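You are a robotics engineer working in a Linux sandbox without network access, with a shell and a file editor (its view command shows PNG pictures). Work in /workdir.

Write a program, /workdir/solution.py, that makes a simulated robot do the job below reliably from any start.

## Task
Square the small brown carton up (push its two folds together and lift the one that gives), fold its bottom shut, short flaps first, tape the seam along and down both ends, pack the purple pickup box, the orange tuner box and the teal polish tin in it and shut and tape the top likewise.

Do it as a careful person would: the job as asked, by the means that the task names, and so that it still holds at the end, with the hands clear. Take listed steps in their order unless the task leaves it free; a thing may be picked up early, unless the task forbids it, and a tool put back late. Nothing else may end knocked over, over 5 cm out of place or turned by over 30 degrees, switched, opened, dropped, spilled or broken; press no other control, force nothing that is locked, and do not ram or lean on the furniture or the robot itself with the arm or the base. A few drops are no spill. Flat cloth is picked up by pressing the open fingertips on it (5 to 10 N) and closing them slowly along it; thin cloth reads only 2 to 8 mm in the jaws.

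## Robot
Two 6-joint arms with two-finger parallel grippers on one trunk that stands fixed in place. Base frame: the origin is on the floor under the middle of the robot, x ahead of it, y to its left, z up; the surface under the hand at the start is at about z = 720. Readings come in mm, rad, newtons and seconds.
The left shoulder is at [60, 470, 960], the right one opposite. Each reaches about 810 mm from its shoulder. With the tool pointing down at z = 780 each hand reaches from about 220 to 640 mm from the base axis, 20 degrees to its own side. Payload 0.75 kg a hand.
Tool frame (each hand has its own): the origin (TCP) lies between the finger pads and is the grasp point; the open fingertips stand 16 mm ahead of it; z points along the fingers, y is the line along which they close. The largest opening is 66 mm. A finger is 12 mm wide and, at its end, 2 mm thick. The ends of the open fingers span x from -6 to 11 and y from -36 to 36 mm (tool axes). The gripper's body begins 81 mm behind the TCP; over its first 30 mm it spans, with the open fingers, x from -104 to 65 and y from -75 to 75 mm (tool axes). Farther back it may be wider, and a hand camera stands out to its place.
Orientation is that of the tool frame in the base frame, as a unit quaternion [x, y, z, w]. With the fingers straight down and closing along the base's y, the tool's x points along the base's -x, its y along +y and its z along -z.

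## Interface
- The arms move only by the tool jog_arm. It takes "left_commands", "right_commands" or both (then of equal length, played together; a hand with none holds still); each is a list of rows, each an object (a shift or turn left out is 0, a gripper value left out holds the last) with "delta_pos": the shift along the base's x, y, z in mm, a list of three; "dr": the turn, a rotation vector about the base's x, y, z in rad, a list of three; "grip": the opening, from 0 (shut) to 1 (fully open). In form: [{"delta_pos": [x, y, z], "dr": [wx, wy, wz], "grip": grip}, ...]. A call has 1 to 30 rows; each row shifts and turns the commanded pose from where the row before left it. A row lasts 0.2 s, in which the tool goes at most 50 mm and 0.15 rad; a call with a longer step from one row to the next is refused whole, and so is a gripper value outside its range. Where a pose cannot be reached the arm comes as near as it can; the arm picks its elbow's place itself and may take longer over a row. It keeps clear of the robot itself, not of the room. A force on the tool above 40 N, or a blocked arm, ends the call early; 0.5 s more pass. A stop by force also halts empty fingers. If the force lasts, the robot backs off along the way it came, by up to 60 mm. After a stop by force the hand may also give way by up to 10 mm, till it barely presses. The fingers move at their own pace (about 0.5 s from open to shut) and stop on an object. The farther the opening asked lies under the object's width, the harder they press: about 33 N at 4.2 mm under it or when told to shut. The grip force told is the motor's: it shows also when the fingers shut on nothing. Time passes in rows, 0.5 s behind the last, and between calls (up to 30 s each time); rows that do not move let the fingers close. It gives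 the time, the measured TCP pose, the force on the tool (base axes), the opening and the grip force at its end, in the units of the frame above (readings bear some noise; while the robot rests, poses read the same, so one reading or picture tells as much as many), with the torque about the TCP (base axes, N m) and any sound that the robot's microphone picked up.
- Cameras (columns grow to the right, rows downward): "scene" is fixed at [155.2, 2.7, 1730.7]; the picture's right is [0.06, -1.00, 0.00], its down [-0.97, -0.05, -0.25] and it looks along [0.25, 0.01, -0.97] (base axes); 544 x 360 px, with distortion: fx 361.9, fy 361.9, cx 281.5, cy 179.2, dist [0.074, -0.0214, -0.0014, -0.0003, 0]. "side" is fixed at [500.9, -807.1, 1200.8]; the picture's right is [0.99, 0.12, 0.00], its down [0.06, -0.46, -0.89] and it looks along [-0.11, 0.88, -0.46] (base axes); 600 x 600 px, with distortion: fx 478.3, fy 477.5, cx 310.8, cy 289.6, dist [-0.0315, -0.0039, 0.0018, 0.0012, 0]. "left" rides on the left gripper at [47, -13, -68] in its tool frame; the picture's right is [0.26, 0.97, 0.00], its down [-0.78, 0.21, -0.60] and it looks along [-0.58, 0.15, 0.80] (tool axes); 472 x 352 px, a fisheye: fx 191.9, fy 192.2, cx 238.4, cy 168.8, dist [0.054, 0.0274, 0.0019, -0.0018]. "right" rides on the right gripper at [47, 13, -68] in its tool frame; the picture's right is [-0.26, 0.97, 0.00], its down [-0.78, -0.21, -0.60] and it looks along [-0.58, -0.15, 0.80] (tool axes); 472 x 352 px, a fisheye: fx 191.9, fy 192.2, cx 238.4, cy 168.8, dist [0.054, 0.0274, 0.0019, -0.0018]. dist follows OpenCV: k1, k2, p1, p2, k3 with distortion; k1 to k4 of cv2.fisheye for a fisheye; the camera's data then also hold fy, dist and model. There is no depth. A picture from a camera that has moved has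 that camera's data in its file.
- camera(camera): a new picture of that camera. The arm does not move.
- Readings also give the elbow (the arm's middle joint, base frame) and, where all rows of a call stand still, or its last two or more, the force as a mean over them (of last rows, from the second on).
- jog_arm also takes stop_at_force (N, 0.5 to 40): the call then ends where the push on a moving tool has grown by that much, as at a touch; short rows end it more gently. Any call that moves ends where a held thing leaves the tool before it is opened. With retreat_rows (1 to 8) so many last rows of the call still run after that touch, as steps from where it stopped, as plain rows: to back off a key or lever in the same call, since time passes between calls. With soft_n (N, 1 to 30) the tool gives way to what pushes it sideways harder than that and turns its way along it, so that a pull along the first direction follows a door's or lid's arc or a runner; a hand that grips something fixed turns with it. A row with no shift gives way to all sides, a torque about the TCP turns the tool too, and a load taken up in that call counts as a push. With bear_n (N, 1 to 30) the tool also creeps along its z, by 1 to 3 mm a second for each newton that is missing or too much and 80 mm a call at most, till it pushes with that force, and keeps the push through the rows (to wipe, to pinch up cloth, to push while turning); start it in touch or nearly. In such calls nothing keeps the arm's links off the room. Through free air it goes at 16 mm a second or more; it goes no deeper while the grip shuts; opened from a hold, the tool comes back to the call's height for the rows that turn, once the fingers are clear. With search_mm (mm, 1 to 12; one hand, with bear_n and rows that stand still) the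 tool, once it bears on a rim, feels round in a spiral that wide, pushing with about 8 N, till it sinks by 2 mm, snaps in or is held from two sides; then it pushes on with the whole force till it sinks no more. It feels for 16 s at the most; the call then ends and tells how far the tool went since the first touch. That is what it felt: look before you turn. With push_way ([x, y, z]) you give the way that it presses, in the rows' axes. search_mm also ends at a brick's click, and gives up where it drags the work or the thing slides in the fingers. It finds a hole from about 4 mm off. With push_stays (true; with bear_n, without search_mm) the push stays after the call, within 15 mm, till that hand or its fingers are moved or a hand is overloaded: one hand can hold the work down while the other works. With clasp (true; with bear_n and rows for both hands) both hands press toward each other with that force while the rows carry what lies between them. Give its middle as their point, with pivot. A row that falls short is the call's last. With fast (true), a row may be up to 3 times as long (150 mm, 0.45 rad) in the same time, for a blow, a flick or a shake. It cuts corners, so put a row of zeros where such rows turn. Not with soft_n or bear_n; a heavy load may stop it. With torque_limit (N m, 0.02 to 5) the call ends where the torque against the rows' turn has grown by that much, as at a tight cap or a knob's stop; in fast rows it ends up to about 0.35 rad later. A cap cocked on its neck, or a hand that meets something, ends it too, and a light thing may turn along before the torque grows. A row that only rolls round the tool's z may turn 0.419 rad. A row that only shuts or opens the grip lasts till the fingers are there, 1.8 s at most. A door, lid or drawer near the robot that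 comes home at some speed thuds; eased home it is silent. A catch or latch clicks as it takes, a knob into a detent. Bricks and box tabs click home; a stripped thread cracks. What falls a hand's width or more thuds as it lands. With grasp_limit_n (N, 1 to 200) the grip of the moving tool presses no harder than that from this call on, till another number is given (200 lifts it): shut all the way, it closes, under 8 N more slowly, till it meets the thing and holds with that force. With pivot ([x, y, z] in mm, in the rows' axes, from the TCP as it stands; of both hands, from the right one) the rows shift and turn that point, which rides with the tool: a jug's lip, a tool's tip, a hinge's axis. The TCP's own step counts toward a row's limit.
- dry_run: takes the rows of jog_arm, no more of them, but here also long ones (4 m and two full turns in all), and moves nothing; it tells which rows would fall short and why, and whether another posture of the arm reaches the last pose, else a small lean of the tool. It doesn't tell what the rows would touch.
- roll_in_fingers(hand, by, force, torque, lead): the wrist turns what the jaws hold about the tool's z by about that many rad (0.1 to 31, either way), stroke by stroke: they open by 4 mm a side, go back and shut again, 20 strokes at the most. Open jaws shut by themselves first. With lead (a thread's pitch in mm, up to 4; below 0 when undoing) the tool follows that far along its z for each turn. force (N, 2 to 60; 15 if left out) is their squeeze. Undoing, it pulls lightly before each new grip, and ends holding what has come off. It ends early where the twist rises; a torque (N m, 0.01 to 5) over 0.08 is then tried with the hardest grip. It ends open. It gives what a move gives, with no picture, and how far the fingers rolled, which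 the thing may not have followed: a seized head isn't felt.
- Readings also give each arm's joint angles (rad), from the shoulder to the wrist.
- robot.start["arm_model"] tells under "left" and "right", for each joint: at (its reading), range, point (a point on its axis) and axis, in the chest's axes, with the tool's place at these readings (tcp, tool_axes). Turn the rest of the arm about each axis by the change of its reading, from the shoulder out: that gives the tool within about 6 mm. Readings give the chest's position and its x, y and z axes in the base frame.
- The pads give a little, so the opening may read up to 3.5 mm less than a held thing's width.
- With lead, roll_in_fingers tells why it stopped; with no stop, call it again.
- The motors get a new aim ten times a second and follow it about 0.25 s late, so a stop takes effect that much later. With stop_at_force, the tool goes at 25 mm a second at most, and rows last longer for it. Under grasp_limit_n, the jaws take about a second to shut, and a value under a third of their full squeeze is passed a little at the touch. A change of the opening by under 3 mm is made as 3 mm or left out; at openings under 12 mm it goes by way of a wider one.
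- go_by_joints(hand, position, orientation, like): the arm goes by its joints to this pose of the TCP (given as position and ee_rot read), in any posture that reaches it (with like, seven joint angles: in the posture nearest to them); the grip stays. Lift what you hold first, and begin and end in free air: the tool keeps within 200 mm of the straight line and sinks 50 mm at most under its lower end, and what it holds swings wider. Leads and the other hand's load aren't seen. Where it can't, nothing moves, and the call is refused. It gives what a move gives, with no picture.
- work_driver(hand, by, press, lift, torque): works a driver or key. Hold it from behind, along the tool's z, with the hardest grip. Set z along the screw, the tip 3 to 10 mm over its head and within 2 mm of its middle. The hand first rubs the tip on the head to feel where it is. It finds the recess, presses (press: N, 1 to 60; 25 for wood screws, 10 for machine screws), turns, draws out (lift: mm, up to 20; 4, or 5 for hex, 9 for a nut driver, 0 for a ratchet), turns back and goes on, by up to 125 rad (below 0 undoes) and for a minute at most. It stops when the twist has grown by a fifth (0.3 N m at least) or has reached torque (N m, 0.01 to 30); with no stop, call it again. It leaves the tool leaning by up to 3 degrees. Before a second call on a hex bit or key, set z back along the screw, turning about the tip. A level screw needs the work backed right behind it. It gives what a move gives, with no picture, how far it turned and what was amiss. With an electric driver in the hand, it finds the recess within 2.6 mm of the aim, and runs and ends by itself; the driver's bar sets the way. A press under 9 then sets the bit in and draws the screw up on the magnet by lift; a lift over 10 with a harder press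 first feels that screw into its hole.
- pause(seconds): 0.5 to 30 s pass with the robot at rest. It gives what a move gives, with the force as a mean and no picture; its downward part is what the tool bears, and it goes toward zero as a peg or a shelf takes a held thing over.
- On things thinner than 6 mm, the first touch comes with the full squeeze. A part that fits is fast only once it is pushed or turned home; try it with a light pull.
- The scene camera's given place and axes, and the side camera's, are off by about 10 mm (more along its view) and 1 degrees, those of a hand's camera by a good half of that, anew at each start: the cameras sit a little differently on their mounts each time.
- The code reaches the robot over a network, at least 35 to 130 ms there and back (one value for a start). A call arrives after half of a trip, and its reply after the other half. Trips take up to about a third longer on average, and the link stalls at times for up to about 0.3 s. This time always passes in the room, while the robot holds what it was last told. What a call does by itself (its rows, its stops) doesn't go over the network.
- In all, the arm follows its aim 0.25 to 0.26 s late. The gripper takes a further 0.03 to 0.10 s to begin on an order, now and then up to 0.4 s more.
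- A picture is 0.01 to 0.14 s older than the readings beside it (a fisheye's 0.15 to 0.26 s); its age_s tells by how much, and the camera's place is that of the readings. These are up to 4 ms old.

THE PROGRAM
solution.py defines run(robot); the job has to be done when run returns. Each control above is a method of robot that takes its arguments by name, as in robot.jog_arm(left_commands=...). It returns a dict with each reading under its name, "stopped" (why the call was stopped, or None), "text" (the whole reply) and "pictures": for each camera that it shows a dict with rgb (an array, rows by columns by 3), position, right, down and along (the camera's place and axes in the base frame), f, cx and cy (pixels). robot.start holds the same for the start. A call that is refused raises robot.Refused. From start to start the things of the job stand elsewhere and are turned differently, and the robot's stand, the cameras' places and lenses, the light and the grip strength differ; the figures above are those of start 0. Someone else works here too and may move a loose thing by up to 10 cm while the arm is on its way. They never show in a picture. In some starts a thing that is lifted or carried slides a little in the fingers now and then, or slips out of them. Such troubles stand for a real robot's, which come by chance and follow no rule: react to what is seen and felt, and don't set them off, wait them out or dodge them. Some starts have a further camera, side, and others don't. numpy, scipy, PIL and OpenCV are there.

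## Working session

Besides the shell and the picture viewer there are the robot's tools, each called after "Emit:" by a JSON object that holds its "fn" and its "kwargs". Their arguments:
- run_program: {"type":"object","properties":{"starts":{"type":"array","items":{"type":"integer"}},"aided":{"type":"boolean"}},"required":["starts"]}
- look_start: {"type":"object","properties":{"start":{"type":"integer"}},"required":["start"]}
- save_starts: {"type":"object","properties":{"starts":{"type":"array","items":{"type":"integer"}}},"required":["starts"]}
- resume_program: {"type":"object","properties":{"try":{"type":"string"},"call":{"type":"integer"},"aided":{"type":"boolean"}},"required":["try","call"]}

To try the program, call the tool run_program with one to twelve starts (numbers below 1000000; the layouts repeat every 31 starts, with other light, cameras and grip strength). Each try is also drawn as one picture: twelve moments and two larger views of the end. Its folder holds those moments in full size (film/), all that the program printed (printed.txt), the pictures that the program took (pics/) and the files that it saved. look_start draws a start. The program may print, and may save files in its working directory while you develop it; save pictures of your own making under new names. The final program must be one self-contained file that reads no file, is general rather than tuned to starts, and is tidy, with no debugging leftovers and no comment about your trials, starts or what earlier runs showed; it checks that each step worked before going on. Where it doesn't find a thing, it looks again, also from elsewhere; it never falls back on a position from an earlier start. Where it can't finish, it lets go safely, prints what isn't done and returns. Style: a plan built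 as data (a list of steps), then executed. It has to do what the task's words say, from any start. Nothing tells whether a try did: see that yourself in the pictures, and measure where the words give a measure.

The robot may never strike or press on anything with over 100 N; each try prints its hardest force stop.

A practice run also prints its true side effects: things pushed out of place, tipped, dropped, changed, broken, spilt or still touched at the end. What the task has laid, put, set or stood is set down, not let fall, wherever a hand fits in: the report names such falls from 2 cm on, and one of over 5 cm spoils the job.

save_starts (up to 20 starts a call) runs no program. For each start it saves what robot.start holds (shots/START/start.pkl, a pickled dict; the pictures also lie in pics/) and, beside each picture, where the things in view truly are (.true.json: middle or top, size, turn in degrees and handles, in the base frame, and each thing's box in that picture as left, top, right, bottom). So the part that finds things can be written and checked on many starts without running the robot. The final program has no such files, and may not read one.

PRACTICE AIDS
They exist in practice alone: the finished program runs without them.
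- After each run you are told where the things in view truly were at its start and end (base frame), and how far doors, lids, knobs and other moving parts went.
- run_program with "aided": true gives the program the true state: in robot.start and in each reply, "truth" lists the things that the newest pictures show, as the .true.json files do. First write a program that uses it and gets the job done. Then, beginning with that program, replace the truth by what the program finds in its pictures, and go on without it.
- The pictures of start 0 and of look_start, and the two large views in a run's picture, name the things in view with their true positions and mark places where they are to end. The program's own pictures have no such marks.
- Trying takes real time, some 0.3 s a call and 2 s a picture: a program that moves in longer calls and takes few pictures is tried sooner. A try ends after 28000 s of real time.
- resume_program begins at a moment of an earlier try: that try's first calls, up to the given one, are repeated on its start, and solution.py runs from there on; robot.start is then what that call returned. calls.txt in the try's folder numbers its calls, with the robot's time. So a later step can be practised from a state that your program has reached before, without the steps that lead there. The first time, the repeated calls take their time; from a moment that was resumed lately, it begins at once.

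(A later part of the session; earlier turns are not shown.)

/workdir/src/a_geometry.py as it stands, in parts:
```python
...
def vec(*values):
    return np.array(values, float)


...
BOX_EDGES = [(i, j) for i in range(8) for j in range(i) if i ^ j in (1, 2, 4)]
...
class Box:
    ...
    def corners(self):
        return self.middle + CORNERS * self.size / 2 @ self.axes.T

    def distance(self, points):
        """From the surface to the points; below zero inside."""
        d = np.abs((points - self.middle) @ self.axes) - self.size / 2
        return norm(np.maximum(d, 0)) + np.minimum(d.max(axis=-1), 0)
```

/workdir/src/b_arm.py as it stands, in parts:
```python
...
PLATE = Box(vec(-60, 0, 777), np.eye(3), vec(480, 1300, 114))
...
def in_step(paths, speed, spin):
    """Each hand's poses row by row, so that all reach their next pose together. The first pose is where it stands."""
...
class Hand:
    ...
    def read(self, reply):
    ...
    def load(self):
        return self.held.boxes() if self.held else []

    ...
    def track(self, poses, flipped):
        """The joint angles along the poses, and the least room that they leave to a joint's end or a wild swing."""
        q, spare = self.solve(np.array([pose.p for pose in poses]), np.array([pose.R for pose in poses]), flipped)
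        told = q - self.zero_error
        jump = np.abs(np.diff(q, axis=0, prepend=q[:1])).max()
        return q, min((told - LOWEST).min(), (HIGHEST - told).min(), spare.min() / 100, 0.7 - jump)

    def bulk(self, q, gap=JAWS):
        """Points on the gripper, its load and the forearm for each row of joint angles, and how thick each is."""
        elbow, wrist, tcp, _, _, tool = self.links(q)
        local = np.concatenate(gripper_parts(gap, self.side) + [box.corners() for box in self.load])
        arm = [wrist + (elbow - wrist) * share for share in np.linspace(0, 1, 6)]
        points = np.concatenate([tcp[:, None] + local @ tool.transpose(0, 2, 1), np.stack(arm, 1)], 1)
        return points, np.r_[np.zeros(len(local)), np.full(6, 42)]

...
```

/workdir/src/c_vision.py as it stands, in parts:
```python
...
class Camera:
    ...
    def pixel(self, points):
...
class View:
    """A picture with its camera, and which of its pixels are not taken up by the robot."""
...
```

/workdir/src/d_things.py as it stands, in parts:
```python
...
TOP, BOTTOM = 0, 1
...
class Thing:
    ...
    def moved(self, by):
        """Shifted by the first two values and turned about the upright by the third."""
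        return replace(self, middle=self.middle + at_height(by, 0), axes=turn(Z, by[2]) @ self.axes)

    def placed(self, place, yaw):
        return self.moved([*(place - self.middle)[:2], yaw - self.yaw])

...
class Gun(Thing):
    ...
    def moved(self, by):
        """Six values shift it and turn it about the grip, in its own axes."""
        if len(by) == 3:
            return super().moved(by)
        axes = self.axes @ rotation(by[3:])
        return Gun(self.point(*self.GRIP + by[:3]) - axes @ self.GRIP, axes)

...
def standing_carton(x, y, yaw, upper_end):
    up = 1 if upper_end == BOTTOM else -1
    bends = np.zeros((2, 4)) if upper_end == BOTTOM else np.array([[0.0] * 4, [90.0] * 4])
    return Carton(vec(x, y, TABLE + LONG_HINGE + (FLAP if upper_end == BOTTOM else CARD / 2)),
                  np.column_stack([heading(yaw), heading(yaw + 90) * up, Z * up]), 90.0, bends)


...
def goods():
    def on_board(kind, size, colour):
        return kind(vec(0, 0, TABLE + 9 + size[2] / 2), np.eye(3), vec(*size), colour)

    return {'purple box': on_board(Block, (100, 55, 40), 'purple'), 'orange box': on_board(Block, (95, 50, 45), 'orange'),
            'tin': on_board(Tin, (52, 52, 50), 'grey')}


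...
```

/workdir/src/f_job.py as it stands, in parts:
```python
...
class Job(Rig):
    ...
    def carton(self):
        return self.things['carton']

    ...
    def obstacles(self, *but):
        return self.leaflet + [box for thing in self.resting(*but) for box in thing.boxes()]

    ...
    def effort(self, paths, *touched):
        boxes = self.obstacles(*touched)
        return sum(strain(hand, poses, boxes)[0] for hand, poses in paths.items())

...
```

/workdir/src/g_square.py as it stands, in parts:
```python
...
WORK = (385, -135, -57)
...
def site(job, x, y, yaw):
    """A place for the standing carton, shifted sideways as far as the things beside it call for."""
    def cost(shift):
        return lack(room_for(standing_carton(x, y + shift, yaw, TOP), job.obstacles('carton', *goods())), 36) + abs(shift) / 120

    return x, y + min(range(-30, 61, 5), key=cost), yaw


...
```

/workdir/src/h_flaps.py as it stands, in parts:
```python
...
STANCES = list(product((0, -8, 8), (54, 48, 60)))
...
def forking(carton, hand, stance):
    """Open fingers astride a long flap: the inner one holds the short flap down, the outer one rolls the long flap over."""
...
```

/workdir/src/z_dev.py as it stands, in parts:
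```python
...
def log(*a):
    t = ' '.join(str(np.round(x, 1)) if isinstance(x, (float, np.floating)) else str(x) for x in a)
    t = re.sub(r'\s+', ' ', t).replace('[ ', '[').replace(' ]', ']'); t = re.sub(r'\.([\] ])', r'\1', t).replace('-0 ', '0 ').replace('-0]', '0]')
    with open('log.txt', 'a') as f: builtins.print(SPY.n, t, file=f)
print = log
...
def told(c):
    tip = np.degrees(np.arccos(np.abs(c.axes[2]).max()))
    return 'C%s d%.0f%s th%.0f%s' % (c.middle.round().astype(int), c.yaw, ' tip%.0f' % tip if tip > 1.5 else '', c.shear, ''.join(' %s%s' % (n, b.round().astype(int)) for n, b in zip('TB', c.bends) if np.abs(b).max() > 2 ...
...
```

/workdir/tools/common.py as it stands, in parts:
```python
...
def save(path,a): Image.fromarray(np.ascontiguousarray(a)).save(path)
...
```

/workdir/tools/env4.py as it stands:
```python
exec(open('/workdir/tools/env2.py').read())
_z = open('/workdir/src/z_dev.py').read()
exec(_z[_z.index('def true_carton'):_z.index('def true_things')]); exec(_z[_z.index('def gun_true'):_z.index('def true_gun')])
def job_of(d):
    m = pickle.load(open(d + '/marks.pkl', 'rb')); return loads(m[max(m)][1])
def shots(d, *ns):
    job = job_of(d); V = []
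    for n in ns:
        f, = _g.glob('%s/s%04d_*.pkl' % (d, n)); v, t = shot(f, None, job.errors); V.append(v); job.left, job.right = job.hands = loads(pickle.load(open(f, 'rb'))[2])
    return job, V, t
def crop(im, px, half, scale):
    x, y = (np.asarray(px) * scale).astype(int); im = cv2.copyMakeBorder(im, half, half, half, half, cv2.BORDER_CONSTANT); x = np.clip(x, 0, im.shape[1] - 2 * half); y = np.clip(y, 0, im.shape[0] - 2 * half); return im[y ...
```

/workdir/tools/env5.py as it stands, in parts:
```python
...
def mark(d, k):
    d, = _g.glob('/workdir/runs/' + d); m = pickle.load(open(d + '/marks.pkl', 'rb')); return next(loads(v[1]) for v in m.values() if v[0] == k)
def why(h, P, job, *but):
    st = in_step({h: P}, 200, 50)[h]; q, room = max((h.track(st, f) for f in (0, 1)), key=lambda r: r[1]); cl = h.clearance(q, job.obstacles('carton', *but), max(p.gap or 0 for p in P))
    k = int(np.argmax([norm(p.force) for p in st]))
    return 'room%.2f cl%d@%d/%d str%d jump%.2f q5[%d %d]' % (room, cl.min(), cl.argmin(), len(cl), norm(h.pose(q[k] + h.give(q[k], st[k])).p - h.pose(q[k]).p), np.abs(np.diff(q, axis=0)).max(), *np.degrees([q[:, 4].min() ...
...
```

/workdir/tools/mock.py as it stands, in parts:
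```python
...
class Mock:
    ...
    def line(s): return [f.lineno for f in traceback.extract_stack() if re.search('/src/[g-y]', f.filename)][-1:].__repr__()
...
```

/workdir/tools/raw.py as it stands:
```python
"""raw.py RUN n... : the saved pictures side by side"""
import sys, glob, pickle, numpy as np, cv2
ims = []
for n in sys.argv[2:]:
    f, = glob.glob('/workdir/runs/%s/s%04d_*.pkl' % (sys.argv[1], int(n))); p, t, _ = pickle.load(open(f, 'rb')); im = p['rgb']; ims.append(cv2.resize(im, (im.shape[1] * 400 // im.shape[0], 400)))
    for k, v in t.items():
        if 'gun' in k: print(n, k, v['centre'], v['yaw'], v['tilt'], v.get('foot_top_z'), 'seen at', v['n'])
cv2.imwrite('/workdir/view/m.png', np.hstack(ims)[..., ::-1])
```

```bash
cd /workdir && sed -n 60,260p src/j_pack.py
```

```text
    sh(job, 'low', *job.hands)
    job.move(job.both([down]), speed=20)
    sh(job, 'down', *job.hands)
    job.move(job.both([eased]), speed=30)
    sh(job, 'eased', *job.hands)
    job.move(job.both([back, clear]), speed=70)
    job.things['carton'] = standing_carton(*carton.middle[:2], carton.yaw, TOP)
    job.see('carton')


def astride(thing, side, tilt, ahead=0, depth=8):
    """Open fingers across a box or a tin, with the tool tilted along it or so far to the side of that."""
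    return Pose(thing.middle + heading(thing.yaw + side) * ahead + Z * (thing.size[2] / 2 - depth), aim(thing.yaw + side, tilt), JAWS)


def leaning(grip, lean):
    return grip.turned(np.cross(grip.R[:, 1], Z), lean, grip.p - Z * 8)


def holding(held, thing):
    """The hand's pose that brings the thing in it to this place."""
    R = thing.axes @ held.axes.T
    return Pose(thing.middle - R @ held.middle, R)


def sides_of(thing):
    return range(0, 360, 20 if isinstance(thing, Tin) else 180)


def packing_grip(thing, side):
    """The hand has to keep to the carton's far wall, so it takes a box off its middle."""
    return astride(thing, side, STOWING_TILT, -2 if isinstance(thing, Tin) else 21, min(9, thing.size[2] - 35))


def stowed(carton, along, height, lean=0):
    """The hand's pose in the carton, so far along it, so high above the table and leaning so far toward that end."""
    far = heading(carton.yaw + 90)
    return Pose(at_height(carton.middle + carton.axes[:, 0] * along + far * 28, TABLE + height),
                turn(far, -lean) @ aim(carton.yaw + 90, STOWING_TILT))


def stowing(carton, grip, slot):
    """From the grip to as deep in the carton as the hand fits: in its middle, but a little toward the slot."""
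    end = stowed(carton, slot / 4, 51)
    return [replace(pose, p=at_height(pose.p, CARRYING), gap=None) for pose in (grip, end)] + [end + Z * 60, end]


def beside_carton(job, hand, grip):
    """The cost of coming to a grip near the carton, or near the end of the arm's reach."""
    near = np.array([hand.joints_near(grip.back(distance), hand.joints) for distance in (0, 32, 65)])
    return 3 * lack(hand.clearance(near, [job.carton.hull()]).min(), 30) + 2 * lack(585 - hand.span(grip), 50)


def carrying_effort(job, hand, name, grip, path):
    """The cost of taking the thing by the grip and going along the path."""
    inside = [other for other in SLOTS if packed(job, other)]
    span = max(map(hand.span, in_step({hand: [grip, *path]}, 200, 50)[hand]))
    return (strain(hand, [grip.back(65), grip, *path], job.obstacles(name, 'carton', *inside))[0]
            + beside_carton(job, hand, grip) + 2 * lack(595 - span, 25))


def best_packing(job, name, thing):
    """The least cost at which the right hand packs the thing from where it is, and the side from which it grips."""
    def cost(side):
        grip = packing_grip(thing, side)
        return carrying_effort(job, job.right, name, grip, stowing(job.carton, grip, SLOTS[name]))

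    outward = azimuth(thing.middle - job.right.shoulder) - thing.yaw
    side = min(sides_of(thing), key=lambda side: abs(wrap(side - outward)))
    return cost(side), side


def pick(job, hand, name, gripping, force, lean=0):
    """Take a box or the tin, after a last look with the hand's own camera. Leaning pads bring it into line with them."""
    thing = job.check_closely(name, hand)
    level = gripping(thing)
    grip = leaning(level, lean)
    job.settle({hand: grip.back(32)}, within=1.5, speed=70)
    job.move({hand: grip}, speed=40)
    ri(job, 'astride', hand, name)
    if hand.miss[2] > 7:
        raise Trouble(f'a finger has landed on the {name}')
    job.grasp(hand, name, thing.size[1] - 6, thing.size[1] + 4, force)
    held, hand.source = thing.within(hand.at), hand.at
    hand.held = replace(held, middle=held.middle * (1, 0, 1), axes=thing.within(level).axes)
    ri(job, 'held', hand, name)


def set_down(job, hand, name, end):
    job.settle({hand: end + Z * 12}, speed=60)
    ri(job, 'low', hand, name)
    job.touch(hand, -Z, 12)
    job.shift({hand: -Z * 3}, speed=15)
    ri(job, 'down', hand, name)
    job.things[name] = hand.held.carried(hand.at).laid()
    job.let_go(hand, JAWS)
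    ri(job, 'open', hand, name)


def pass_on(job, name):
    """The left hand sets the thing on a free spot of the table, turned as the right hand needs it."""
    def placed(x, y, yaw):
        return thing.placed(vec(x, y, 0), yaw).laid()

    def path(grip, held, goal):
        return [replace(grip + Z * 62, gap=None), holding(held, goal) + Z * 75, holding(held, goal)]

    def spot_cost(values):
        goal = placed(*values)
        return (best_packing(job, name, goal)[0] + carrying_effort(job, hand, name, astride(goal, 180, 0), [])
                + lack(room_for(goal, [PLATE, job.carton.hull(), *job.obstacles(name, 'carton')]), 25))

    def cost(choice):
        yaw, side, tilt, lean = choice
        level = astride(thing, side, tilt)
        grip = leaning(level, lean)
        way = path(grip, thing.within(level), placed(x, y, yaw))
        return (carrying_effort(job, hand, name, grip, way) + beside_carton(job, hand, way[-1])
                + abs(tilt) / 200 + abs(lean) / 30 + abs(wrap(yaw - thing.yaw)) / 3000)

    hand, thing = job.left, job.things[name]
    _, (x, y, yaw) = minimise(spot_cost, range(250, 440, 45), range(-60, 100, 35), (50, 75))
    yaws, leans = (range(0, 360, 60), [0]) if isinstance(thing, Tin) else ((yaw, yaw + 180), (0, 6, -6, 12, -12))
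    yaw, side, tilt, lean = min(product(yaws, sides_of(thing), (0, 12, -12, 24, -24), leans), key=cost)
    log('  spot', np.round([x, y, yaw]), side, tilt, lean, '%.2f' % cost((yaw, side, tilt, lean)))
    level = astride(thing, side, tilt)
    grip = leaning(level, lean)
    job.reach(hand, [grip.back(65), grip, *path(grip, thing.within(level), placed(x, y, yaw))], name, 'carton')
    pick(job, hand, name, lambda thing: astride(thing, side, tilt), 14, lean)
    *over, end = path(hand.goal, hand.held, placed(x, y, yaw))
    job.move({hand: over}, speed=120)
    set_down(job, hand, name, end)
    job.shift({hand: Z * 60}, speed=90)
    job.find_again(name)


def packed(job, name):
    return job.carton.hull().distance(job.things[name].middle) < -15


def still_packed(job, name):
    """Whether the thing shows in the carton, or else is nowhere to be seen beside it."""
    if not packed(job, name):
        return False
    job.park()
    views = job.views(fixed=['scene'])
    if not job.look(name, views):
        job.spot_in(views, name, job.things[name].laid(), job.carton.middle, 300)
    return packed(job, name)


def shove_to_end(job, name):
    """Take the box anew by its upper edge and slide it to its end, leaning so as to stay clear of the short flap."""
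    hand, thing = job.right, job.things[name]
    grip = replace(hand.goal, p=at_height(hand.at.p, FLOOR + thing.size[2] + 2))
    held = thing.within(grip)
    job.settle({hand: grip}, within=1.5, speed=30)
    job.grasp(hand, name, thing.size[1] - 6, thing.size[1] + 4, 15)
    ri(job, 'again', hand, name)
    end = stowed(job.carton, SLOTS[name], 65, 17 * np.sign(SLOTS[name]))
    job.move({hand: [grip + Z * 10, end]}, speed=30, spin=10)
    ri(job, 'at end', hand, name)
    job.things[name] = held.carried(hand.at).laid(FLOOR)
    job.let_go(hand, JAWS)
    ri(job, 'open', hand, name)
    job.shift({hand: -end.R[:, 2] * 20 + Z * 12}, speed=50)


def pack(job, name):
    hand = job.right
    if still_packed(job, name):
        return
    bring(job, *PACKING)
    if best_packing(job, name, job.find_again(name))[0] > 0.9:
        pass_on(job, name)
    thing, along = job.things[name], SLOTS[name]
    side = best_packing(job, name, thing)[1]
    grip = packing_grip(thing, side)
    job.reach(hand, [grip.back(65), grip, *stowing(job.carton, grip, along)], 'carton', *SLOTS)
    pick(job, hand, name, lambda thing: packing_grip(thing, side), 200)
    high, over, inside, end = stowing(job.carton, hand.goal, along)
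    job.move({hand: [high, over]}, speed=120)
    job.settle({hand: over + -Z * 20})
    ri(job, 'over', hand, name)
    job.settle({hand: inside}, speed=60)
    ri(job, 'inside', hand, name)
    job.touch(hand, -Z, 60, 0, 6)
    ri(job, 'down', hand, name)
    job.things[name] = hand.held.carried(hand.at).laid(FLOOR)
    job.let_go(hand, min(JAWS, thing.size[1] + 12))
    ri(job, 'open', hand, name)
    if along and hand.at.p[2] < end.p[2] + 22:
        shove_to_end(job, name)
    job.move({hand: [inside, over]}, speed=70)
    job.see('carton')
    if not still_packed(job, name):
        raise Trouble(f'the {name} is not in the carton')
```

```bash
cd /workdir && awk '$1>=801' runs/094_start110/log.txt | cut -c1-200 | head -70
```

```text
801 held l e[-2 0 -1] f[1 0 4] o51 in [-3 0 16] C [-285 288] z [729.0, 779.0] tilt 0 dy53 C[418 -189] d-53 
805 low l e[-1 1 -3] f[2 -6 -2] o51 in [-3 1 17] C [-237 23] z [728.0, 779.0] tilt 1 dy54 C[418 -189] d-53 
808 down l e[2 -5 3] f[-2 5 3] o51 in [-4 0 16] C [-231 22] z [720.0, 770.0] tilt 0 dy53 C[418 -189] d-53 
809 open l e[2 -6 1] f[-1 3 0] o66 in [-4 0 14] C [-231 22] z [720.0, 770.0] tilt 0 dy53 C[418 -189] d-53 
815  look tin m0.71 n92 err [-1 0 0]
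819  look tin m0.72 n92 err [-1 0 0]
822  close tin 1.36 [-2 1 0]
825 astride r e[1 0 -1] f[-2 -2 2] o66 in [4 -2 14] C [-231 22] z [720.0, 770.0] tilt 0 dy53 C[418 -189] d-53 
826 held r e[3 1 -1] f[-1 -2 0] o51 in [4 -1 14] C [-231 23] z [720.0, 770.0] tilt 0 dy54 C[418 -189] d-53 
829 over r e[0 2 0] f[2 2 0] o51 in [4 2 15] C [-6 30] z [904.0, 955.0] tilt 0 dy54 C[418 -189] d-53 
832 inside r e[0 0 0] f[2 1 -2] o51 in [3 2 15] C [-4 28] z [791.0, 841.0] tilt 0 dy54 C[418 -189] d-53 
838 down r e[0 0 0] f[-1 0 4] o50 in [5 2 13] C [-16 44] z [763.0, 814.0] tilt 0 dy50 C[426 -181] d-54 
839 open r e[0 1 0] f[0 1 0] o64 in [9 1 17] C [-16 44] z [748.0, 819.0] tilt 19 dy49 C[426 -181] d-54 
843  look carton m0.63 n167 err [-3 0 1] th0 [5 -1 2 5] C[425 -182 772] d-54 th87
844  look tin m0.48 n31 err [-8 5 0]
844 == 11 fold the short top flaps t1546
848  look carton m0.70 n137 err [-2 2 1] th0 [8 -2 -1 4] C[426 -181 772] d-54 th87
852 near l e[2 -1 4] f[-4 5 3] o40 r e[3 -4 -3] f[-2 -2 2] o40 C[427 -177 772] d-53 th87
853 shoved l e[1 0 4] f[3 1 -3] o40 r e[4 -7 -2] f[3 -5 -4] o40 C[388 -135 772] d-57 th87
859  look carton m0.69 n170 err [-2 3 0] th0 [2 -3 -1 3] C[393 -129 772] d-56 th88
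862  stances (0, 54) (0, 54)
866  look carton m0.64 n267 err [-2 1 0] th0 [1 -2 0 0] C[394 -128 772] d-56 th87
866  look carton m0.65 n272 err [-1 0 0] th-1 [1 0 0 -1] C[394 -128 772] d-56 th87
871  look carton m0.69 n389 err [-2 0 0] th0 [0 -2 0 0] C[394 -128 772] d-56 th87
875  l e[0 0 -1] f[-4 5 3] o0 r e[2 -1 0] f[7 -2 2] o0 C[394 -128 772] d-56 th87 T[0 31 -2 24]
876  l e[0 1 -1] f[-4 4 6] o0 r e[2 -4 0] f[3 -2 5] o0 C[394 -128 772] d-56 th87 T[0 68 -2 68]
877  l e[1 2 -2] f[2 0 5] o0 r e[-3 0 -2] f[-3 0 4] o0 C[394 -128 772] d-56 th87 T[0 103 -2 110]
885  look carton m0.72 n182 err [0 0 0] th0 [1 3 -1 60] C[393 -129 772] d-56 th88 T[0 59 -2 0]
888  stances (0, 54) (0, 48)
892  look carton m0.62 n341 err [0 -1 0] th0 [2 -3 0 -3] C[394 -128 772] d-56 th87 T[0 59 -2 64] B[90 90 90 0]
892  look carton m0.61 n341 err [0 -1 0] th0 [2 -3 0 -3] C[394 -128 772] d-56 th87 T[0 59 -2 64] B[90 90 90 0]
897  look carton m0.65 n466 err [-1 -1 0] th1 [1 -3 0 -3] C[394 -128 772] d-56 th87 T[0 59 -2 64] B[90 90 90 0]
897 == 12 fold the long top flaps t1655
900 fold the long top flaps: the right hand has no room for its next move
900 TROUBLE [('fold_long_flaps', 1974), ('roll_long_flaps', 1948), ('take_stance', 1883), ('reach', 1376)] [(651, 'purple pickup box'), (665, 'purple pickup box'), (853, 'purple pickup box'), (853, 'o
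905  l e[-1 3 -12] f[1 0 1] r e[9 18 -5] f[-2 0 1] o0 C[394 -128 772] d-56 th87 T[0 59 -2 64] B[90 90 90 0]
912  ! right hand out of reach, approached as far as the arm can: row 1 (row 1: joint 5 at its end (1 is at the shoulder); short by 19.0 mm and 0.087 rad)
912 letting go: a pose was out of reach
919  look carton m0.70 n177 err [0 0 0] th1 [1 1 -1 -4] C[394 -128 772] d-56 th87 T[0 59 -2 64]
922 fold the long top flaps: the right hand has no room for its next move
922 TROUBLE [('fold_long_flaps', 1974), ('roll_long_flaps', 1948), ('take_stance', 1883), ('reach', 1376)] [(651, 'purple pickup box'), (665, 'purple pickup box'), (853, 'purple pickup box'), (853, 'o
927  l e[-2 2 -12] f[-1 2 0] r e[-4 2 3] f[1 0 1] C[394 -128 772] d-56 th87 T[0 59 -2 64] B[90 90 90 0]
934  look carton m0.73 n177 err [0 0 0] th1 [1 2 -1 -4] C[394 -128 772] d-56 th87 T[0 59 -2 64]
937 fold the long top flaps: the right hand has no room for its next move
937 TROUBLE [('fold_long_flaps', 1974), ('roll_long_flaps', 1948), ('take_stance', 1883), ('reach', 1376)] [(651, 'purple pickup box'), (665, 'purple pickup box'), (853, 'purple pickup box'), (853, 'o
942  l e[1 1 -10] f[0 1 0] r e[-3 2 9] f[0 0 0] C[394 -128 772] d-56 th87 T[0 59 -2 64] B[90 90 90 0]
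949  look carton m0.70 n175 err [0 -1 0] th1 [1 4 0 -3] C[394 -128 772] d-56 th87 T[0 59 -2 64]
952 fold the long top flaps: the right hand has no room for its next move
952 TROUBLE [('fold_long_flaps', 1974), ('roll_long_flaps', 1948), ('take_stance', 1883), ('reach', 1376)] [(651, 'purple pickup box'), (665, 'purple pickup box'), (853, 'purple pickup box'), (853, 'o
957  l e[-3 2 -10] f[-1 2 1] r e[-3 3 8] f[1 -1 0] C[394 -128 772] d-56 th87 T[0 59 -2 64] B[90 90 90 0]
962 FAILED Trouble('gave up') [] [(651, 'purple pickup box'), (665, 'purple pickup box'), (853, 'purple pickup box'), (853, 'orange tuner box'), (853, 'teal polish tin'), (854, 'purple pickup box')]
967  l e[-2 0 -2] f[1 0 -2] r e[-3 3 7] f[0 1 -2] C[394 -128 772] d-56 th87 T[0 59 -2 64]
```

```bash
cd /workdir && cat tools/env5.py | head -60; grep -n "^WORK\|WORK =" src/*.py; grep -h "^[0-9]* \(open r\|at end\)" runs/09[234]_start*/log.txt | awk '{print}' | wc -l
```

```text
exec(open('/workdir/tools/env4.py').read())
def log(*a): print(*a)
def sh(*a): pass
rg = ri = rs = rf = sh
def mark(d, k):
    d, = _g.glob('/workdir/runs/' + d); m = pickle.load(open(d + '/marks.pkl', 'rb')); return next(loads(v[1]) for v in m.values() if v[0] == k)
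def why(h, P, job, *but):
    st = in_step({h: P}, 200, 50)[h]; q, room = max((h.track(st, f) for f in (0, 1)), key=lambda r: r[1]); cl = h.clearance(q, job.obstacles('carton', *but), max(p.gap or 0 for p in P))
    k = int(np.argmax([norm(p.force) for p in st]))
    return 'room%.2f cl%d@%d/%d str%d jump%.2f q5[%d %d]' % (room, cl.min(), cl.argmin(), len(cl), norm(h.pose(q[k] + h.give(q[k], st[k])).p - h.pose(q[k]).p), np.abs(np.diff(q, axis=0)).max(), *np.degrees([q[:, 4].min(), q[:, 4].max()]))
Job.noted = lambda *a: None
src/g_square.py:6:WORK = (385, -135, -57)
222
```

```bash
cd /workdir && cat > tools/packs.py <<'EOF'
import sys, glob, re
for run in sys.argv[1:]:
    for d in sorted(glob.glob('/workdir/runs/%s_start*' % run)):
        out = []; L = open(d + '/log.txt').read().split('\n'); prev = None
        for i, l in enumerate(L):
            m = re.match(r'\d+ (down r|open r|again r|at end r) .*in \[(.*?)\] C \[(.*?)\] z \[(.*?), (.*?)\] tilt (\d+) dy(\S+) C\[(.*?)\] d(\S+)', l)
            if not m: continue
            c = [float(x) for x in m[8].split()]
            if m[1] == 'down r': out.append('| dn%d' % (float(m[4]) - 727)); c0 = c
            if m[1] == 'at end r': out.append('e%d:%d' % (float(m[4]) - 727, float(m[5]) - float(m[4])))
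            if m[1] == 'open r' and not any('again r' in x for x in L[i + 1:i + 3]): out.append('[%s] z%d t%s m%d' % (m[3], float(m[4]) - 727, m[6], ((c[0] - c0[0]) ** 2 + (c[1] - c0[1]) ** 2) ** .5))
        print(d.split('start')[-1], *out)
EOF
python3 tools/packs.py 092 093 094
```

```text
100 | dn8 e-4:69 [52 1] z0 t0 m10 | dn6 e0:63 [-63 8] z0 t0 m2 | dn4 [-1 25] z-3 t0 m1
105 | dn5 e-3:69 [51 2] z0 t0 m13 | dn2 e-1:62 [-56 -2] z0 t0 m5 | dn9 [6 45] z-4 t0 m0
109
112 | dn4 e-3:70 [50 11] z0 t0 m12 | dn3 e1:61 [-65 6] z0 t0 m0 | dn8 [-9 44] z-4 t0 m0
114 | dn4 e-2:69 [50 10] z0 t0 m11 | dn4 e0:62 [-64 5] z0 t0 m0 | dn5 [-6 31] z-4 t0 m0
117 | dn7 e3:60 [63 3] z0 t0 m0 | dn5 e2:62 [-63 6] z0 t0 m1 | dn1 [0 31] z-3 t0 m1
120
67 | dn4 e-3:70 [51 2] z0 t0 m12 | dn7 e0:64 [-64 5] z0 t0 m0 | dn8 [-6 31] z-4 t0 m0
71 | dn5 e5:58 [62 6] z0 t0 m2 | dn5 e2:63 [-65 8] z0 t0 m2 | dn-2 [-1 24] z-4 t0 m0
73 | dn7 e-3:67 [50 8] z0 t0 m7 | dn4 e0:63 [-66 8] z0 t0 m1 | dn7 [-6 33] z-4 t0 m0
97 | dn8 e-3:70 [52 9] z0 t0 m7 | dn4 e1:62 [-67 6] z0 t0 m1 | dn4 [-6 32] z-4 t0 m0
99 | dn1 e6:59 [63 6] z0 t0 m1 | dn4 e1:60 [-71 5] z0 t0 m0 | dn-3 [-2 23] z-3 t0 m0
109 | dn4 e2:57 [60 5] z0 t0 m1 | dn3 e0:65 [-65 7] z0 t0 m2 | dn0 [-3 28] z-3 t0 m0
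110
111 | dn8 e4:59 [64 4] z0 t0 m1 | dn4 e2:61 [-65 6] z0 t0 m0 | dn-3 [0 21] z-3 t0 m0
113 | dn2 e-3:67 [51 3] z0 t0 m8 | dn6 e0:63 [-64 9] z0 t0 m1 | dn10 [-8 34] z-4 t0 m0
115 | dn6 e4:59 [65 6] z0 t0 m0 | dn7 e0:61 [-68 6] z0 t0 m0 | dn2 [1 27] z-4 t0 m0
116 | dn9 e4:60 [62 8] z0 t0 m1 | dn7 e0:63 [-65 6] z0 t0 m0 | dn5 [-3 30] z-4 t0 m0
118 | dn4 e-2:70 [53 9] z0 t0 m7 | dn7 e0:67 [-65 10] z0 t0 m1 | dn5 [-6 24] z-3 t0 m0
120
93 | dn11 e-2:71 [53 7] z0 t0 m4 | dn8 e0:62 [-66 1] z0 t0 m0 | dn9 [-4 21] z-3 t0 m0
94 | dn6 e-2:68 [51 7] z0 t0 m10 | dn4 e0:63 [-62 9] z0 t0 m0 | dn5 [-9 44] z-4 t0 m0
95 | dn7 e-3:70 [49 11] z0 t0 m8 | dn3 e0:62 [-65 9] z0 t0 m1 | dn3 [-6 32] z-4 t0 m0
96 | dn6 e-4:71 [52 1] z0 t0 m10 | dn0 e0:65 [-64 1] z0 t0 m2 | dn24 [1 27] z-4 t0 m0
110 | dn6 e-4:72 [38 7] z0 t0 m20 | dn9 e0:63 [-66 3] z0 t0 m2 | dn36 [-16 44] z21 t19 m0
116 | dn8 e-2:63 [56 5] z0 t0 m5 | dn12 e0:64 [-64 6] z0 t0 m0 | dn4 [-4 29] z-4 t0 m1
120 | dn6 e-4:65 [41 4] z0 t0 m14 | dn5 e0:65 [-64 8] z0 t0 m4 | dn12 [-10 32] z-4 t0 m0
121 | dn9 e7:57 [64 5] z0 t0 m1 | dn7 e0:61 [-64 6] z0 t0 m1 | dn1 [-2 25] z-4 t0 m1
122 | dn7 e-2:64 [51 5] z0 t0 m8 | dn3 e0:62 [-65 5] z0 t0 m1 | dn1 [-6 23] z-3 t0 m0
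123 | dn7 e-4:67 [50 4] z0 t0 m10 | dn4 e0:63 [-65 6] z0 t0 m0 | dn6 [-4 31] z-4 t0 m0
125 | dn6 e-3:68 [51 4] z0 t0 m11 | dn5 e2:61 [-67 6] z0 t0 m0 | dn5 [-8 29] z-4 t0 m1
132 | dn11 e-4:69 [51 5] z0 t0 m10 | dn4 e2:60 [-67 4] z0 t0 m0 | dn15 [3 44] z-4 t0 m0
137 | dn8 e6:57 [66 9] z0 t0 m3 | dn6 e0:61 [-63 5] z0 t0 m2 | dn0 [-2 26] z-3 t0 m1
138 | dn0 e-3:70 [50 11] z0 t0 m7 | dn11 e0:64 [-64 12] z0 t0 m0 | dn8 [-6 31] z-4 t0 m0
150 | dn5 | dn6 e0:63 [-66 6] z0 t0 m0 | dn-2 [-1 29] z-4 t0 m3
96 | dn3 e-2:66 [51 5] z0 t0 m7 | dn12 e3:62 [-66 5] z0 t0 m1 | dn4 [-13 44] z-4 t0 m0
```

```bash
cd /workdir && cat > /tmp/t1.py <<'EOF'
exec(open('/workdir/tools/env5.py').read())
job = mark('094_start110', 12)
print(told(job.carton), site(job, *WORK), {k: t.middle.round() for k, t in job.things.items()}, np.degrees(job.right.zero_error))
for st in STANCES:
    P = forking(job.carton, job.right, st)
    print(st, '%.2f' % job.effort({job.right: P}, 'carton'), why(job.right, P, job))
for dx, dy, dd in product((-10, 0, 10), (-10, 0, 10), (-4, 0, 4)):
    c = job.carton.placed(vec(385 + dx, -135 + dy, 0), -57 + dd)
    print(dx, dy, dd, *['%.2f' % min(job.effort({h: forking(c, h, st)}, 'carton') for st in STANCES) for h in job.hands], end=' | ')
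EOF
OMP_NUM_THREADS=1 python3 /tmp/t1.py
```

```text
Traceback (most recent call last):
  File "/tmp/t1.py", line 3, in <module>
    print(told(job.carton), site(job, *WORK), {k: t.middle.round() for k, t in job.things.items()}, np.degrees(job.right.zero_error))
          ^^^^
NameError: name 'told' is not defined
```

```bash
cd /workdir && sed -i 's/told(job.carton)/job.carton.middle, job.carton.yaw/' /tmp/t1.py; OMP_NUM_THREADS=1 python3 /tmp/t1.py
```

```text
[ 393.2 -128.9  772.2] -56.338050138602476 (385, -135, -57) {'carton': array([ 393., -129.,  772.]), 'board': array([395., 169., 724.]), 'purple box': array([ 460., -234.,  747.]), 'orange box': array([ 383., -141.,  750.]), 'tin': array([ 444., -137.,  752.]), 'gun': array([ 393., -527.,  749.])} [ 0.3  0.6 -0.9 -1.6 -1.2  1.4]
(0, 54) 5.13 room0.01 cl-26@2/25 str31 jump0.28 q5[-102 -66]
(0, 48) 3.57 room0.06 cl-18@2/25 str31 jump0.30 q5[-99 -59]
(0, 60) 6.84 room-0.03 cl-33@2/24 str31 jump0.26 q5[-104 -73]
(-8, 54) 3.82 room0.17 cl-23@2/25 str31 jump0.27 q5[-93 -66]
(-8, 48) 2.73 room0.20 cl-16@2/25 str30 jump0.30 q5[-91 -59]
(-8, 60) 5.06 room0.13 cl-30@2/24 str31 jump0.25 q5[-95 -72]
(8, 54) 9.60 room-0.18 cl-36@2/25 str31 jump0.27 q5[-113 -65]
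(8, 48) 5.65 room-0.12 cl-19@2/25 str30 jump0.30 q5[-109 -58]
(8, 60) 13.58 room-0.24 cl-48@2/24 str31 jump0.26 q5[-116 -72]
-10 -10 -4 0.64 0.60 | -10 -10 0 0.75 1.11 | -10 -10 4 0.81 1.68 | -10 0 -4 0.50 0.49 | -10 0 0 0.75 0.97 | -10 0 4 0.74 1.50 | -10 10 -4 0.34 0.40 | -10 10 0 0.68 0.84 | -10 10 4 0.57 1.33 | 0 -10 -4 0.55 1.29 | 0 -10 0 0.64 2.02 | 0 -10 4 0.75 2.82 | 0 0 -4 0.42 1.14 | 0 0 0 0.64 1.83 | 0 0 4 0.75 2.58 | 0 10 -4 0.28 1.00 | 0 10 0 0.64 1.64 | 0 10 4 0.74 2.35 | 10 -10 -4 0.17 2.26 | 10 -10 0 0.40 3.20 | 10 -10 4 0.60 4.29 | 10 0 -4 0.17 2.06 | 10 0 0 0.40 2.96 | 10 0 4 0.60 3.99 | 10 10 -4 0.08 1.86 | 10 10 0 0.40 2.72 | 10 10 4 0.60 3.71 | 
```

```bash
cd /workdir && cat > /tmp/t1.py <<'EOF'
exec(open('/workdir/tools/env5.py').read())
job = mark('094_start110', 12)
h = job.right; P = forking(job.carton, h, (-8, 48)); st = in_step({h: P}, 200, 50)[h]; q, room = max((h.track(st, f) for f in (0, 1)), key=lambda r: r[1])
for b in [PLATE] + job.obstacles('carton'):
    pts, th = h.bulk(q); d = b.distance(pts) - th; i = np.unravel_index(d.argmin(), d.shape)
    print(b.middle.round(), b.size.round(), d.min().round(), i, pts[i].round(), pts.shape)
print(job.leaflet[0].corners().round())
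EOF
OMP_NUM_THREADS=1 python3 /tmp/t1.py; python3 tools/raw.py 094_start110 $(ls runs/094_start110/s00*_scene.pkl | head -1 | sed 's/.*\/s0*\([0-9]*\)_.*/\1/') 2>&1 | tail -1
```

```text
[-60.   0. 777.] [ 480. 1300.  114.] 166.0 (np.int64(15), np.int64(53)) [ 331. -277.  904.] (25, 80, 3)
[ 678. -119.  834.] [100. 450. 300.] -16.0 (np.int64(2), np.int64(41)) [ 643. -275.  920.] (25, 80, 3)
[395. 169. 724.] [150. 290.   9.] 264.0 (np.int64(6), np.int64(17)) [ 520. -131.  815.] (25, 80, 3)
[ 460. -234.  747.] [100.  55.  40.] 19.0 (np.int64(15), np.int64(46)) [ 437. -281.  786.] (25, 80, 3)
[ 383. -141.  750.] [95. 50. 45.] 53.0 (np.int64(15), np.int64(1)) [ 434. -173.  815.] (25, 80, 3)
[ 444. -137.  752.] [52. 52. 50.] 29.0 (np.int64(6), np.int64(3)) [ 460. -169.  806.] (25, 80, 3)
[ 322. -575.  749.] [140.  24.  36.] 168.0 (np.int64(15), np.int64(74)) [ 428. -377.  894.] (25, 80, 3)
[ 425. -505.  749.] [110. 110.  58.] 86.0 (np.int64(22), np.int64(47)) [ 481. -363.  820.] (25, 80, 3)
[ 524. -518.  749.] [60. 46. 58.] 124.0 (np.int64(22), np.int64(74)) [ 483. -425.  925.] (25, 80, 3)
[[ 539. -321.  711.]
 [ 640. -340.  993.]
 [ 624.  121.  711.]
 [ 724.  102.  993.]
 [ 631. -339.  676.]
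 [ 732. -358.  958.]
 [ 716.  103.  676.]
 [ 817.   84.  958.]]
3 red tape gun [375.0, -549.0, 749.0] 20.0 0 [720.0, 778.0] seen at 3
```

```bash
cd /workdir && cat > /tmp/t1.py <<'EOF'
exec(open('/workdir/tools/env5.py').read())
seen = {}
for d in sorted(_g.glob('/workdir/runs/09[1234]_start*')):
    seen[int(d.split('start')[-1]) % 31] = d.split('/')[-1]
for lay, d in sorted(seen.items()):
    try: job = mark(d, 3)
    except Exception as e: print(lay, d, 'no'); continue
    for k in goods(): job.things.pop(k) if False else None
    x, y, yaw = site(job, *WORK); out = []
    for dx, dd in ((0, 0), (12, 4), (-15, -3)):
        c = standing_carton(x + dx, y, yaw + dd, TOP)
        out.append(' '.join('%.1f' % min(job.effort({h: mv(c, h, st)}, 'carton') for st in STANCES) for mv in (forking, short_push) for h in job.hands))
    print(lay, y, '%d' % job.leaflet[0].distance(vec(600, -270, 920)) if job.leaflet else None, ' | '.join(out))
EOF
OMP_NUM_THREADS=1 python3 /tmp/t1.py
```

```text
0 -135 204 0.6 0.0 0.0 0.0 | 0.5 0.3 0.0 0.0 | 0.7 0.0 0.0 0.0
1 -135 165 0.6 0.0 0.0 0.0 | 0.5 0.1 0.0 0.0 | 0.7 0.0 0.0 0.0
2 -135 166 0.6 0.0 0.0 0.0 | 0.5 0.2 0.0 0.0 | 0.7 0.0 0.0 0.0
3 -145 162 0.6 0.0 0.0 0.0 | 0.5 0.3 0.0 0.0 | 0.7 0.0 0.0 0.0
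4 -135 234 0.6 0.0 0.0 0.0 | 0.5 0.4 0.0 0.0 | 0.7 0.0 0.0 0.0
5 -135 109 0.6 0.0 0.0 0.0 | 0.5 0.3 0.0 0.0 | 0.7 0.0 0.0 0.0
6 -135 156 0.6 0.0 0.0 0.0 | 0.5 0.1 0.0 0.0 | 0.7 0.0 0.0 0.0
7 -135 142 0.6 0.0 0.0 0.0 | 0.5 0.2 0.0 0.0 | 0.7 0.0 0.0 0.0
8 -135 216 0.6 0.0 0.0 0.0 | 0.5 0.2 0.0 0.0 | 0.7 0.0 0.0 0.0
9 -135 69 0.6 0.0 0.0 0.0 | 0.5 0.5 0.0 0.0 | 0.7 0.0 0.0 0.0
11 -135 97 0.6 0.0 0.0 0.0 | 0.5 0.2 0.0 0.0 | 0.7 0.0 0.0 0.0
12 -135 152 0.6 0.0 0.0 0.0 | 0.5 0.5 0.0 0.0 | 0.7 0.0 0.0 0.0
13 -135 214 0.6 0.0 0.0 0.0 | 0.5 0.2 0.0 0.0 | 0.7 0.0 0.0 0.0
14 -135 170 0.6 0.0 0.0 0.0 | 0.5 0.3 0.0 0.0 | 0.7 0.0 0.0 0.0
15 091_start77 no
16 -135 190 0.6 0.0 0.0 0.0 | 0.5 0.6 0.0 0.0 | 0.7 0.0 0.0 0.0
17 -135 24 0.6 1.8 0.0 0.0 | 0.5 4.3 0.0 0.0 | 0.7 0.4 0.0 0.0
18 -135 161 0.6 0.0 0.0 0.0 | 0.5 0.3 0.0 0.0 | 0.7 0.0 0.0 0.0
19 -135 114 0.6 0.0 0.0 0.0 | 0.5 0.4 0.0 0.0 | 0.7 0.0 0.0 0.0
20 -135 243 0.6 0.0 0.0 0.0 | 0.5 0.3 0.0 0.0 | 0.7 0.0 0.0 0.0
21 -145 205 0.6 0.0 0.0 0.0 | 0.5 0.3 0.0 0.0 | 0.7 0.0 0.0 0.0
22 -135 210 0.6 0.0 0.0 0.0 | 0.5 0.2 0.0 0.0 | 0.7 0.0 0.0 0.0
23 -160 130 0.6 0.0 0.0 0.0 | 0.5 0.4 0.0 0.0 | 0.7 0.0 0.0 0.0
24 -135 171 0.6 0.0 0.0 0.0 | 0.5 0.3 0.0 0.0 | 0.7 0.0 0.0 0.0
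25 -135 145 0.6 0.0 0.0 0.0 | 0.5 0.4 0.0 0.0 | 0.7 0.0 0.0 0.0
26 -135 86 0.6 0.0 0.0 0.0 | 0.5 0.3 0.0 0.0 | 0.7 0.0 0.0 0.0
27 -135 267 0.6 0.0 0.0 0.0 | 0.5 0.1 0.0 0.0 | 0.7 0.0 0.0 0.0
28 -135 115 0.6 0.0 0.0 0.0 | 0.5 0.3 0.0 0.0 | 0.7 0.0 0.0 0.0
29 -135 154 0.6 0.0 0.0 0.0 | 0.5 0.1 0.0 0.0 | 0.7 0.0 0.0 0.0
30 -135 133 0.6 0.0 0.0 0.0 | 0.5 0.5 0.0 0.0 | 0.7 0.0 0.0 0.0
```

```bash
cd /workdir && cat > /tmp/t1.py <<'EOF'
exec(open('/workdir/tools/env5.py').read())
from PIL import Image
ims = []
for d in ('094_start110', '094_start150'):
    job = mark(d, 3); row = []
    for cam in ('scene', 'side'):
        fs = sorted(_g.glob('/workdir/runs/%s/s00*_%s.pkl' % (d, cam)))
        if not fs: continue
        pic = pickle.load(open(fs[0], 'rb'))[0]; v = View(pic); cam_ = v.given.moved(job.errors[cam]); im = np.ascontiguousarray(pic['rgb'])
        C = job.leaflet[0].corners()
        for a, b in C[BOX_EDGES]: cv2.line(im, tuple(cam_.pixel(a).astype(int).tolist()), tuple(cam_.pixel(b).astype(int).tolist()), (255, 0, 0), 1)
        row.append(cv2.resize(im, (int(im.shape[1] * 400 / im.shape[0]), 400)))
    r = np.hstack(row); ims.append(np.pad(r, ((0, 0), (0, 1004 - r.shape[1]), (0, 0))))
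Image.fromarray(np.vstack(ims)).save('/workdir/view/m.png')
EOF
OMP_NUM_THREADS=1 python3 /tmp/t1.py
```

```text
(no output)
```

View /workdir/view/m.png

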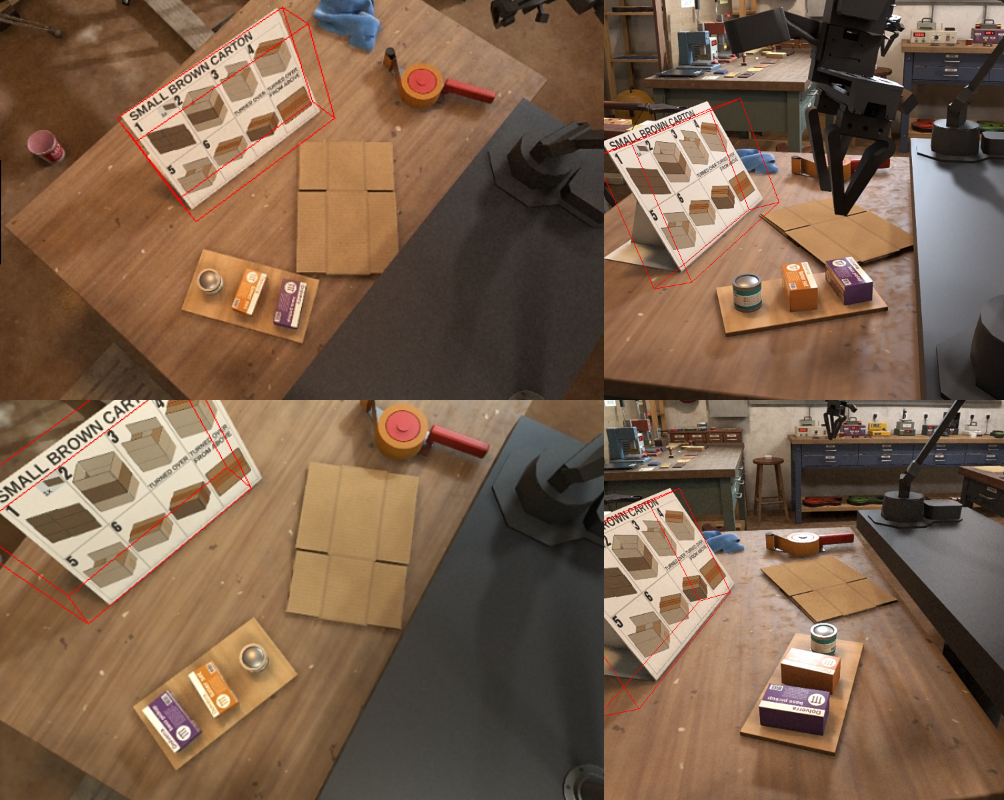

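```bash
cd /workdir && grep -n "WORK\|job\.work\|site(" src/[a-y]*.py; sed -n 168,204p src/g_square.py
```

```text
src/g_square.py:6:WORK = (385, -135, -57)
src/g_square.py:37:    out, goal = carton.axes[:, 2], standing_carton(*job.work, BOTTOM).moved([0, 0, 180])
src/g_square.py:134:    job.work = site(job, *WORK)
src/g_square.py:215:    job.things['carton'] = stood = standing_carton(*job.work, BOTTOM)
src/g_square.py:228:def site(job, x, y, yaw):
src/g_square.py:244:    x, y, yaw = site(job, *place)
src/h_flaps.py:160:            set_in_place(job, standing_carton(*site(job, *WORK), BOTTOM), wall, 51)
src/h_flaps.py:165:        bring(job, *WORK, ease=1 + again)
src/h_flaps.py:203:    bring(job, *WORK, ease=2)
src/j_pack.py:28:def turning_site(job):
    job.things['carton'] = tube = carton.moved([*way[:2] * 36, 0]).sheared(80)
    if job.see('carton', *map(tube.sheared, SHEARS)).shear <= 62:
        raise Trouble('the carton has not opened')


def make_room(job):
    """Push the lying carton along by its upper flap's edge, till the hand fits between it and the robot."""
    def room(by):
        q = hand.track(raising(job, job.carton.moved([*-out[:2] * by, 0]))[:3], False)[0]
        return hand.clearance(q, [], 40).min()

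    hand = job.right
    for _ in range(3):
        out = job.carton.axes[:, 2]
        if room(0) > 13:
            return
        by = next((by for by in range(10, 130, 5) if room(by) > 22), 130)
        edge = Pose.touching(job.carton.hinge(BACK, BOTTOM)[0] + out * FLAP - Z * 14, aim(azimuth(-out), 12), TIP_HIGH, JAWS)
        above, ready, end = edge + (out * 22 + Z * 50), edge + out * 22, edge + -out * by
        job.reach(hand, [above, ready, end], 'carton')
        job.check('carton')
        job.settle({hand: ready}, speed=70)
        job.settle({hand: end}, speed=30)
        sh(job, 'nudged %d' % by, hand)
        job.move({hand: [end + out * 20, end + (out * 20 + Z * 50)]}, speed=70)
        job.see('carton', job.carton.moved([*-out[:2] * by, 0]))
    raise Trouble('the carton lies too near the robot')


def stand_up(job):
    """Pinch a bottom flap and stand the carton on its top flaps."""
    hand = job.right
    if not job.carton.lying:
        return
    make_room(job)
    job.reach(hand, raising(job, job.carton), 'carton')
    _, before, pinch, *carry, end = raising(job, job.check('carton', hand))
```

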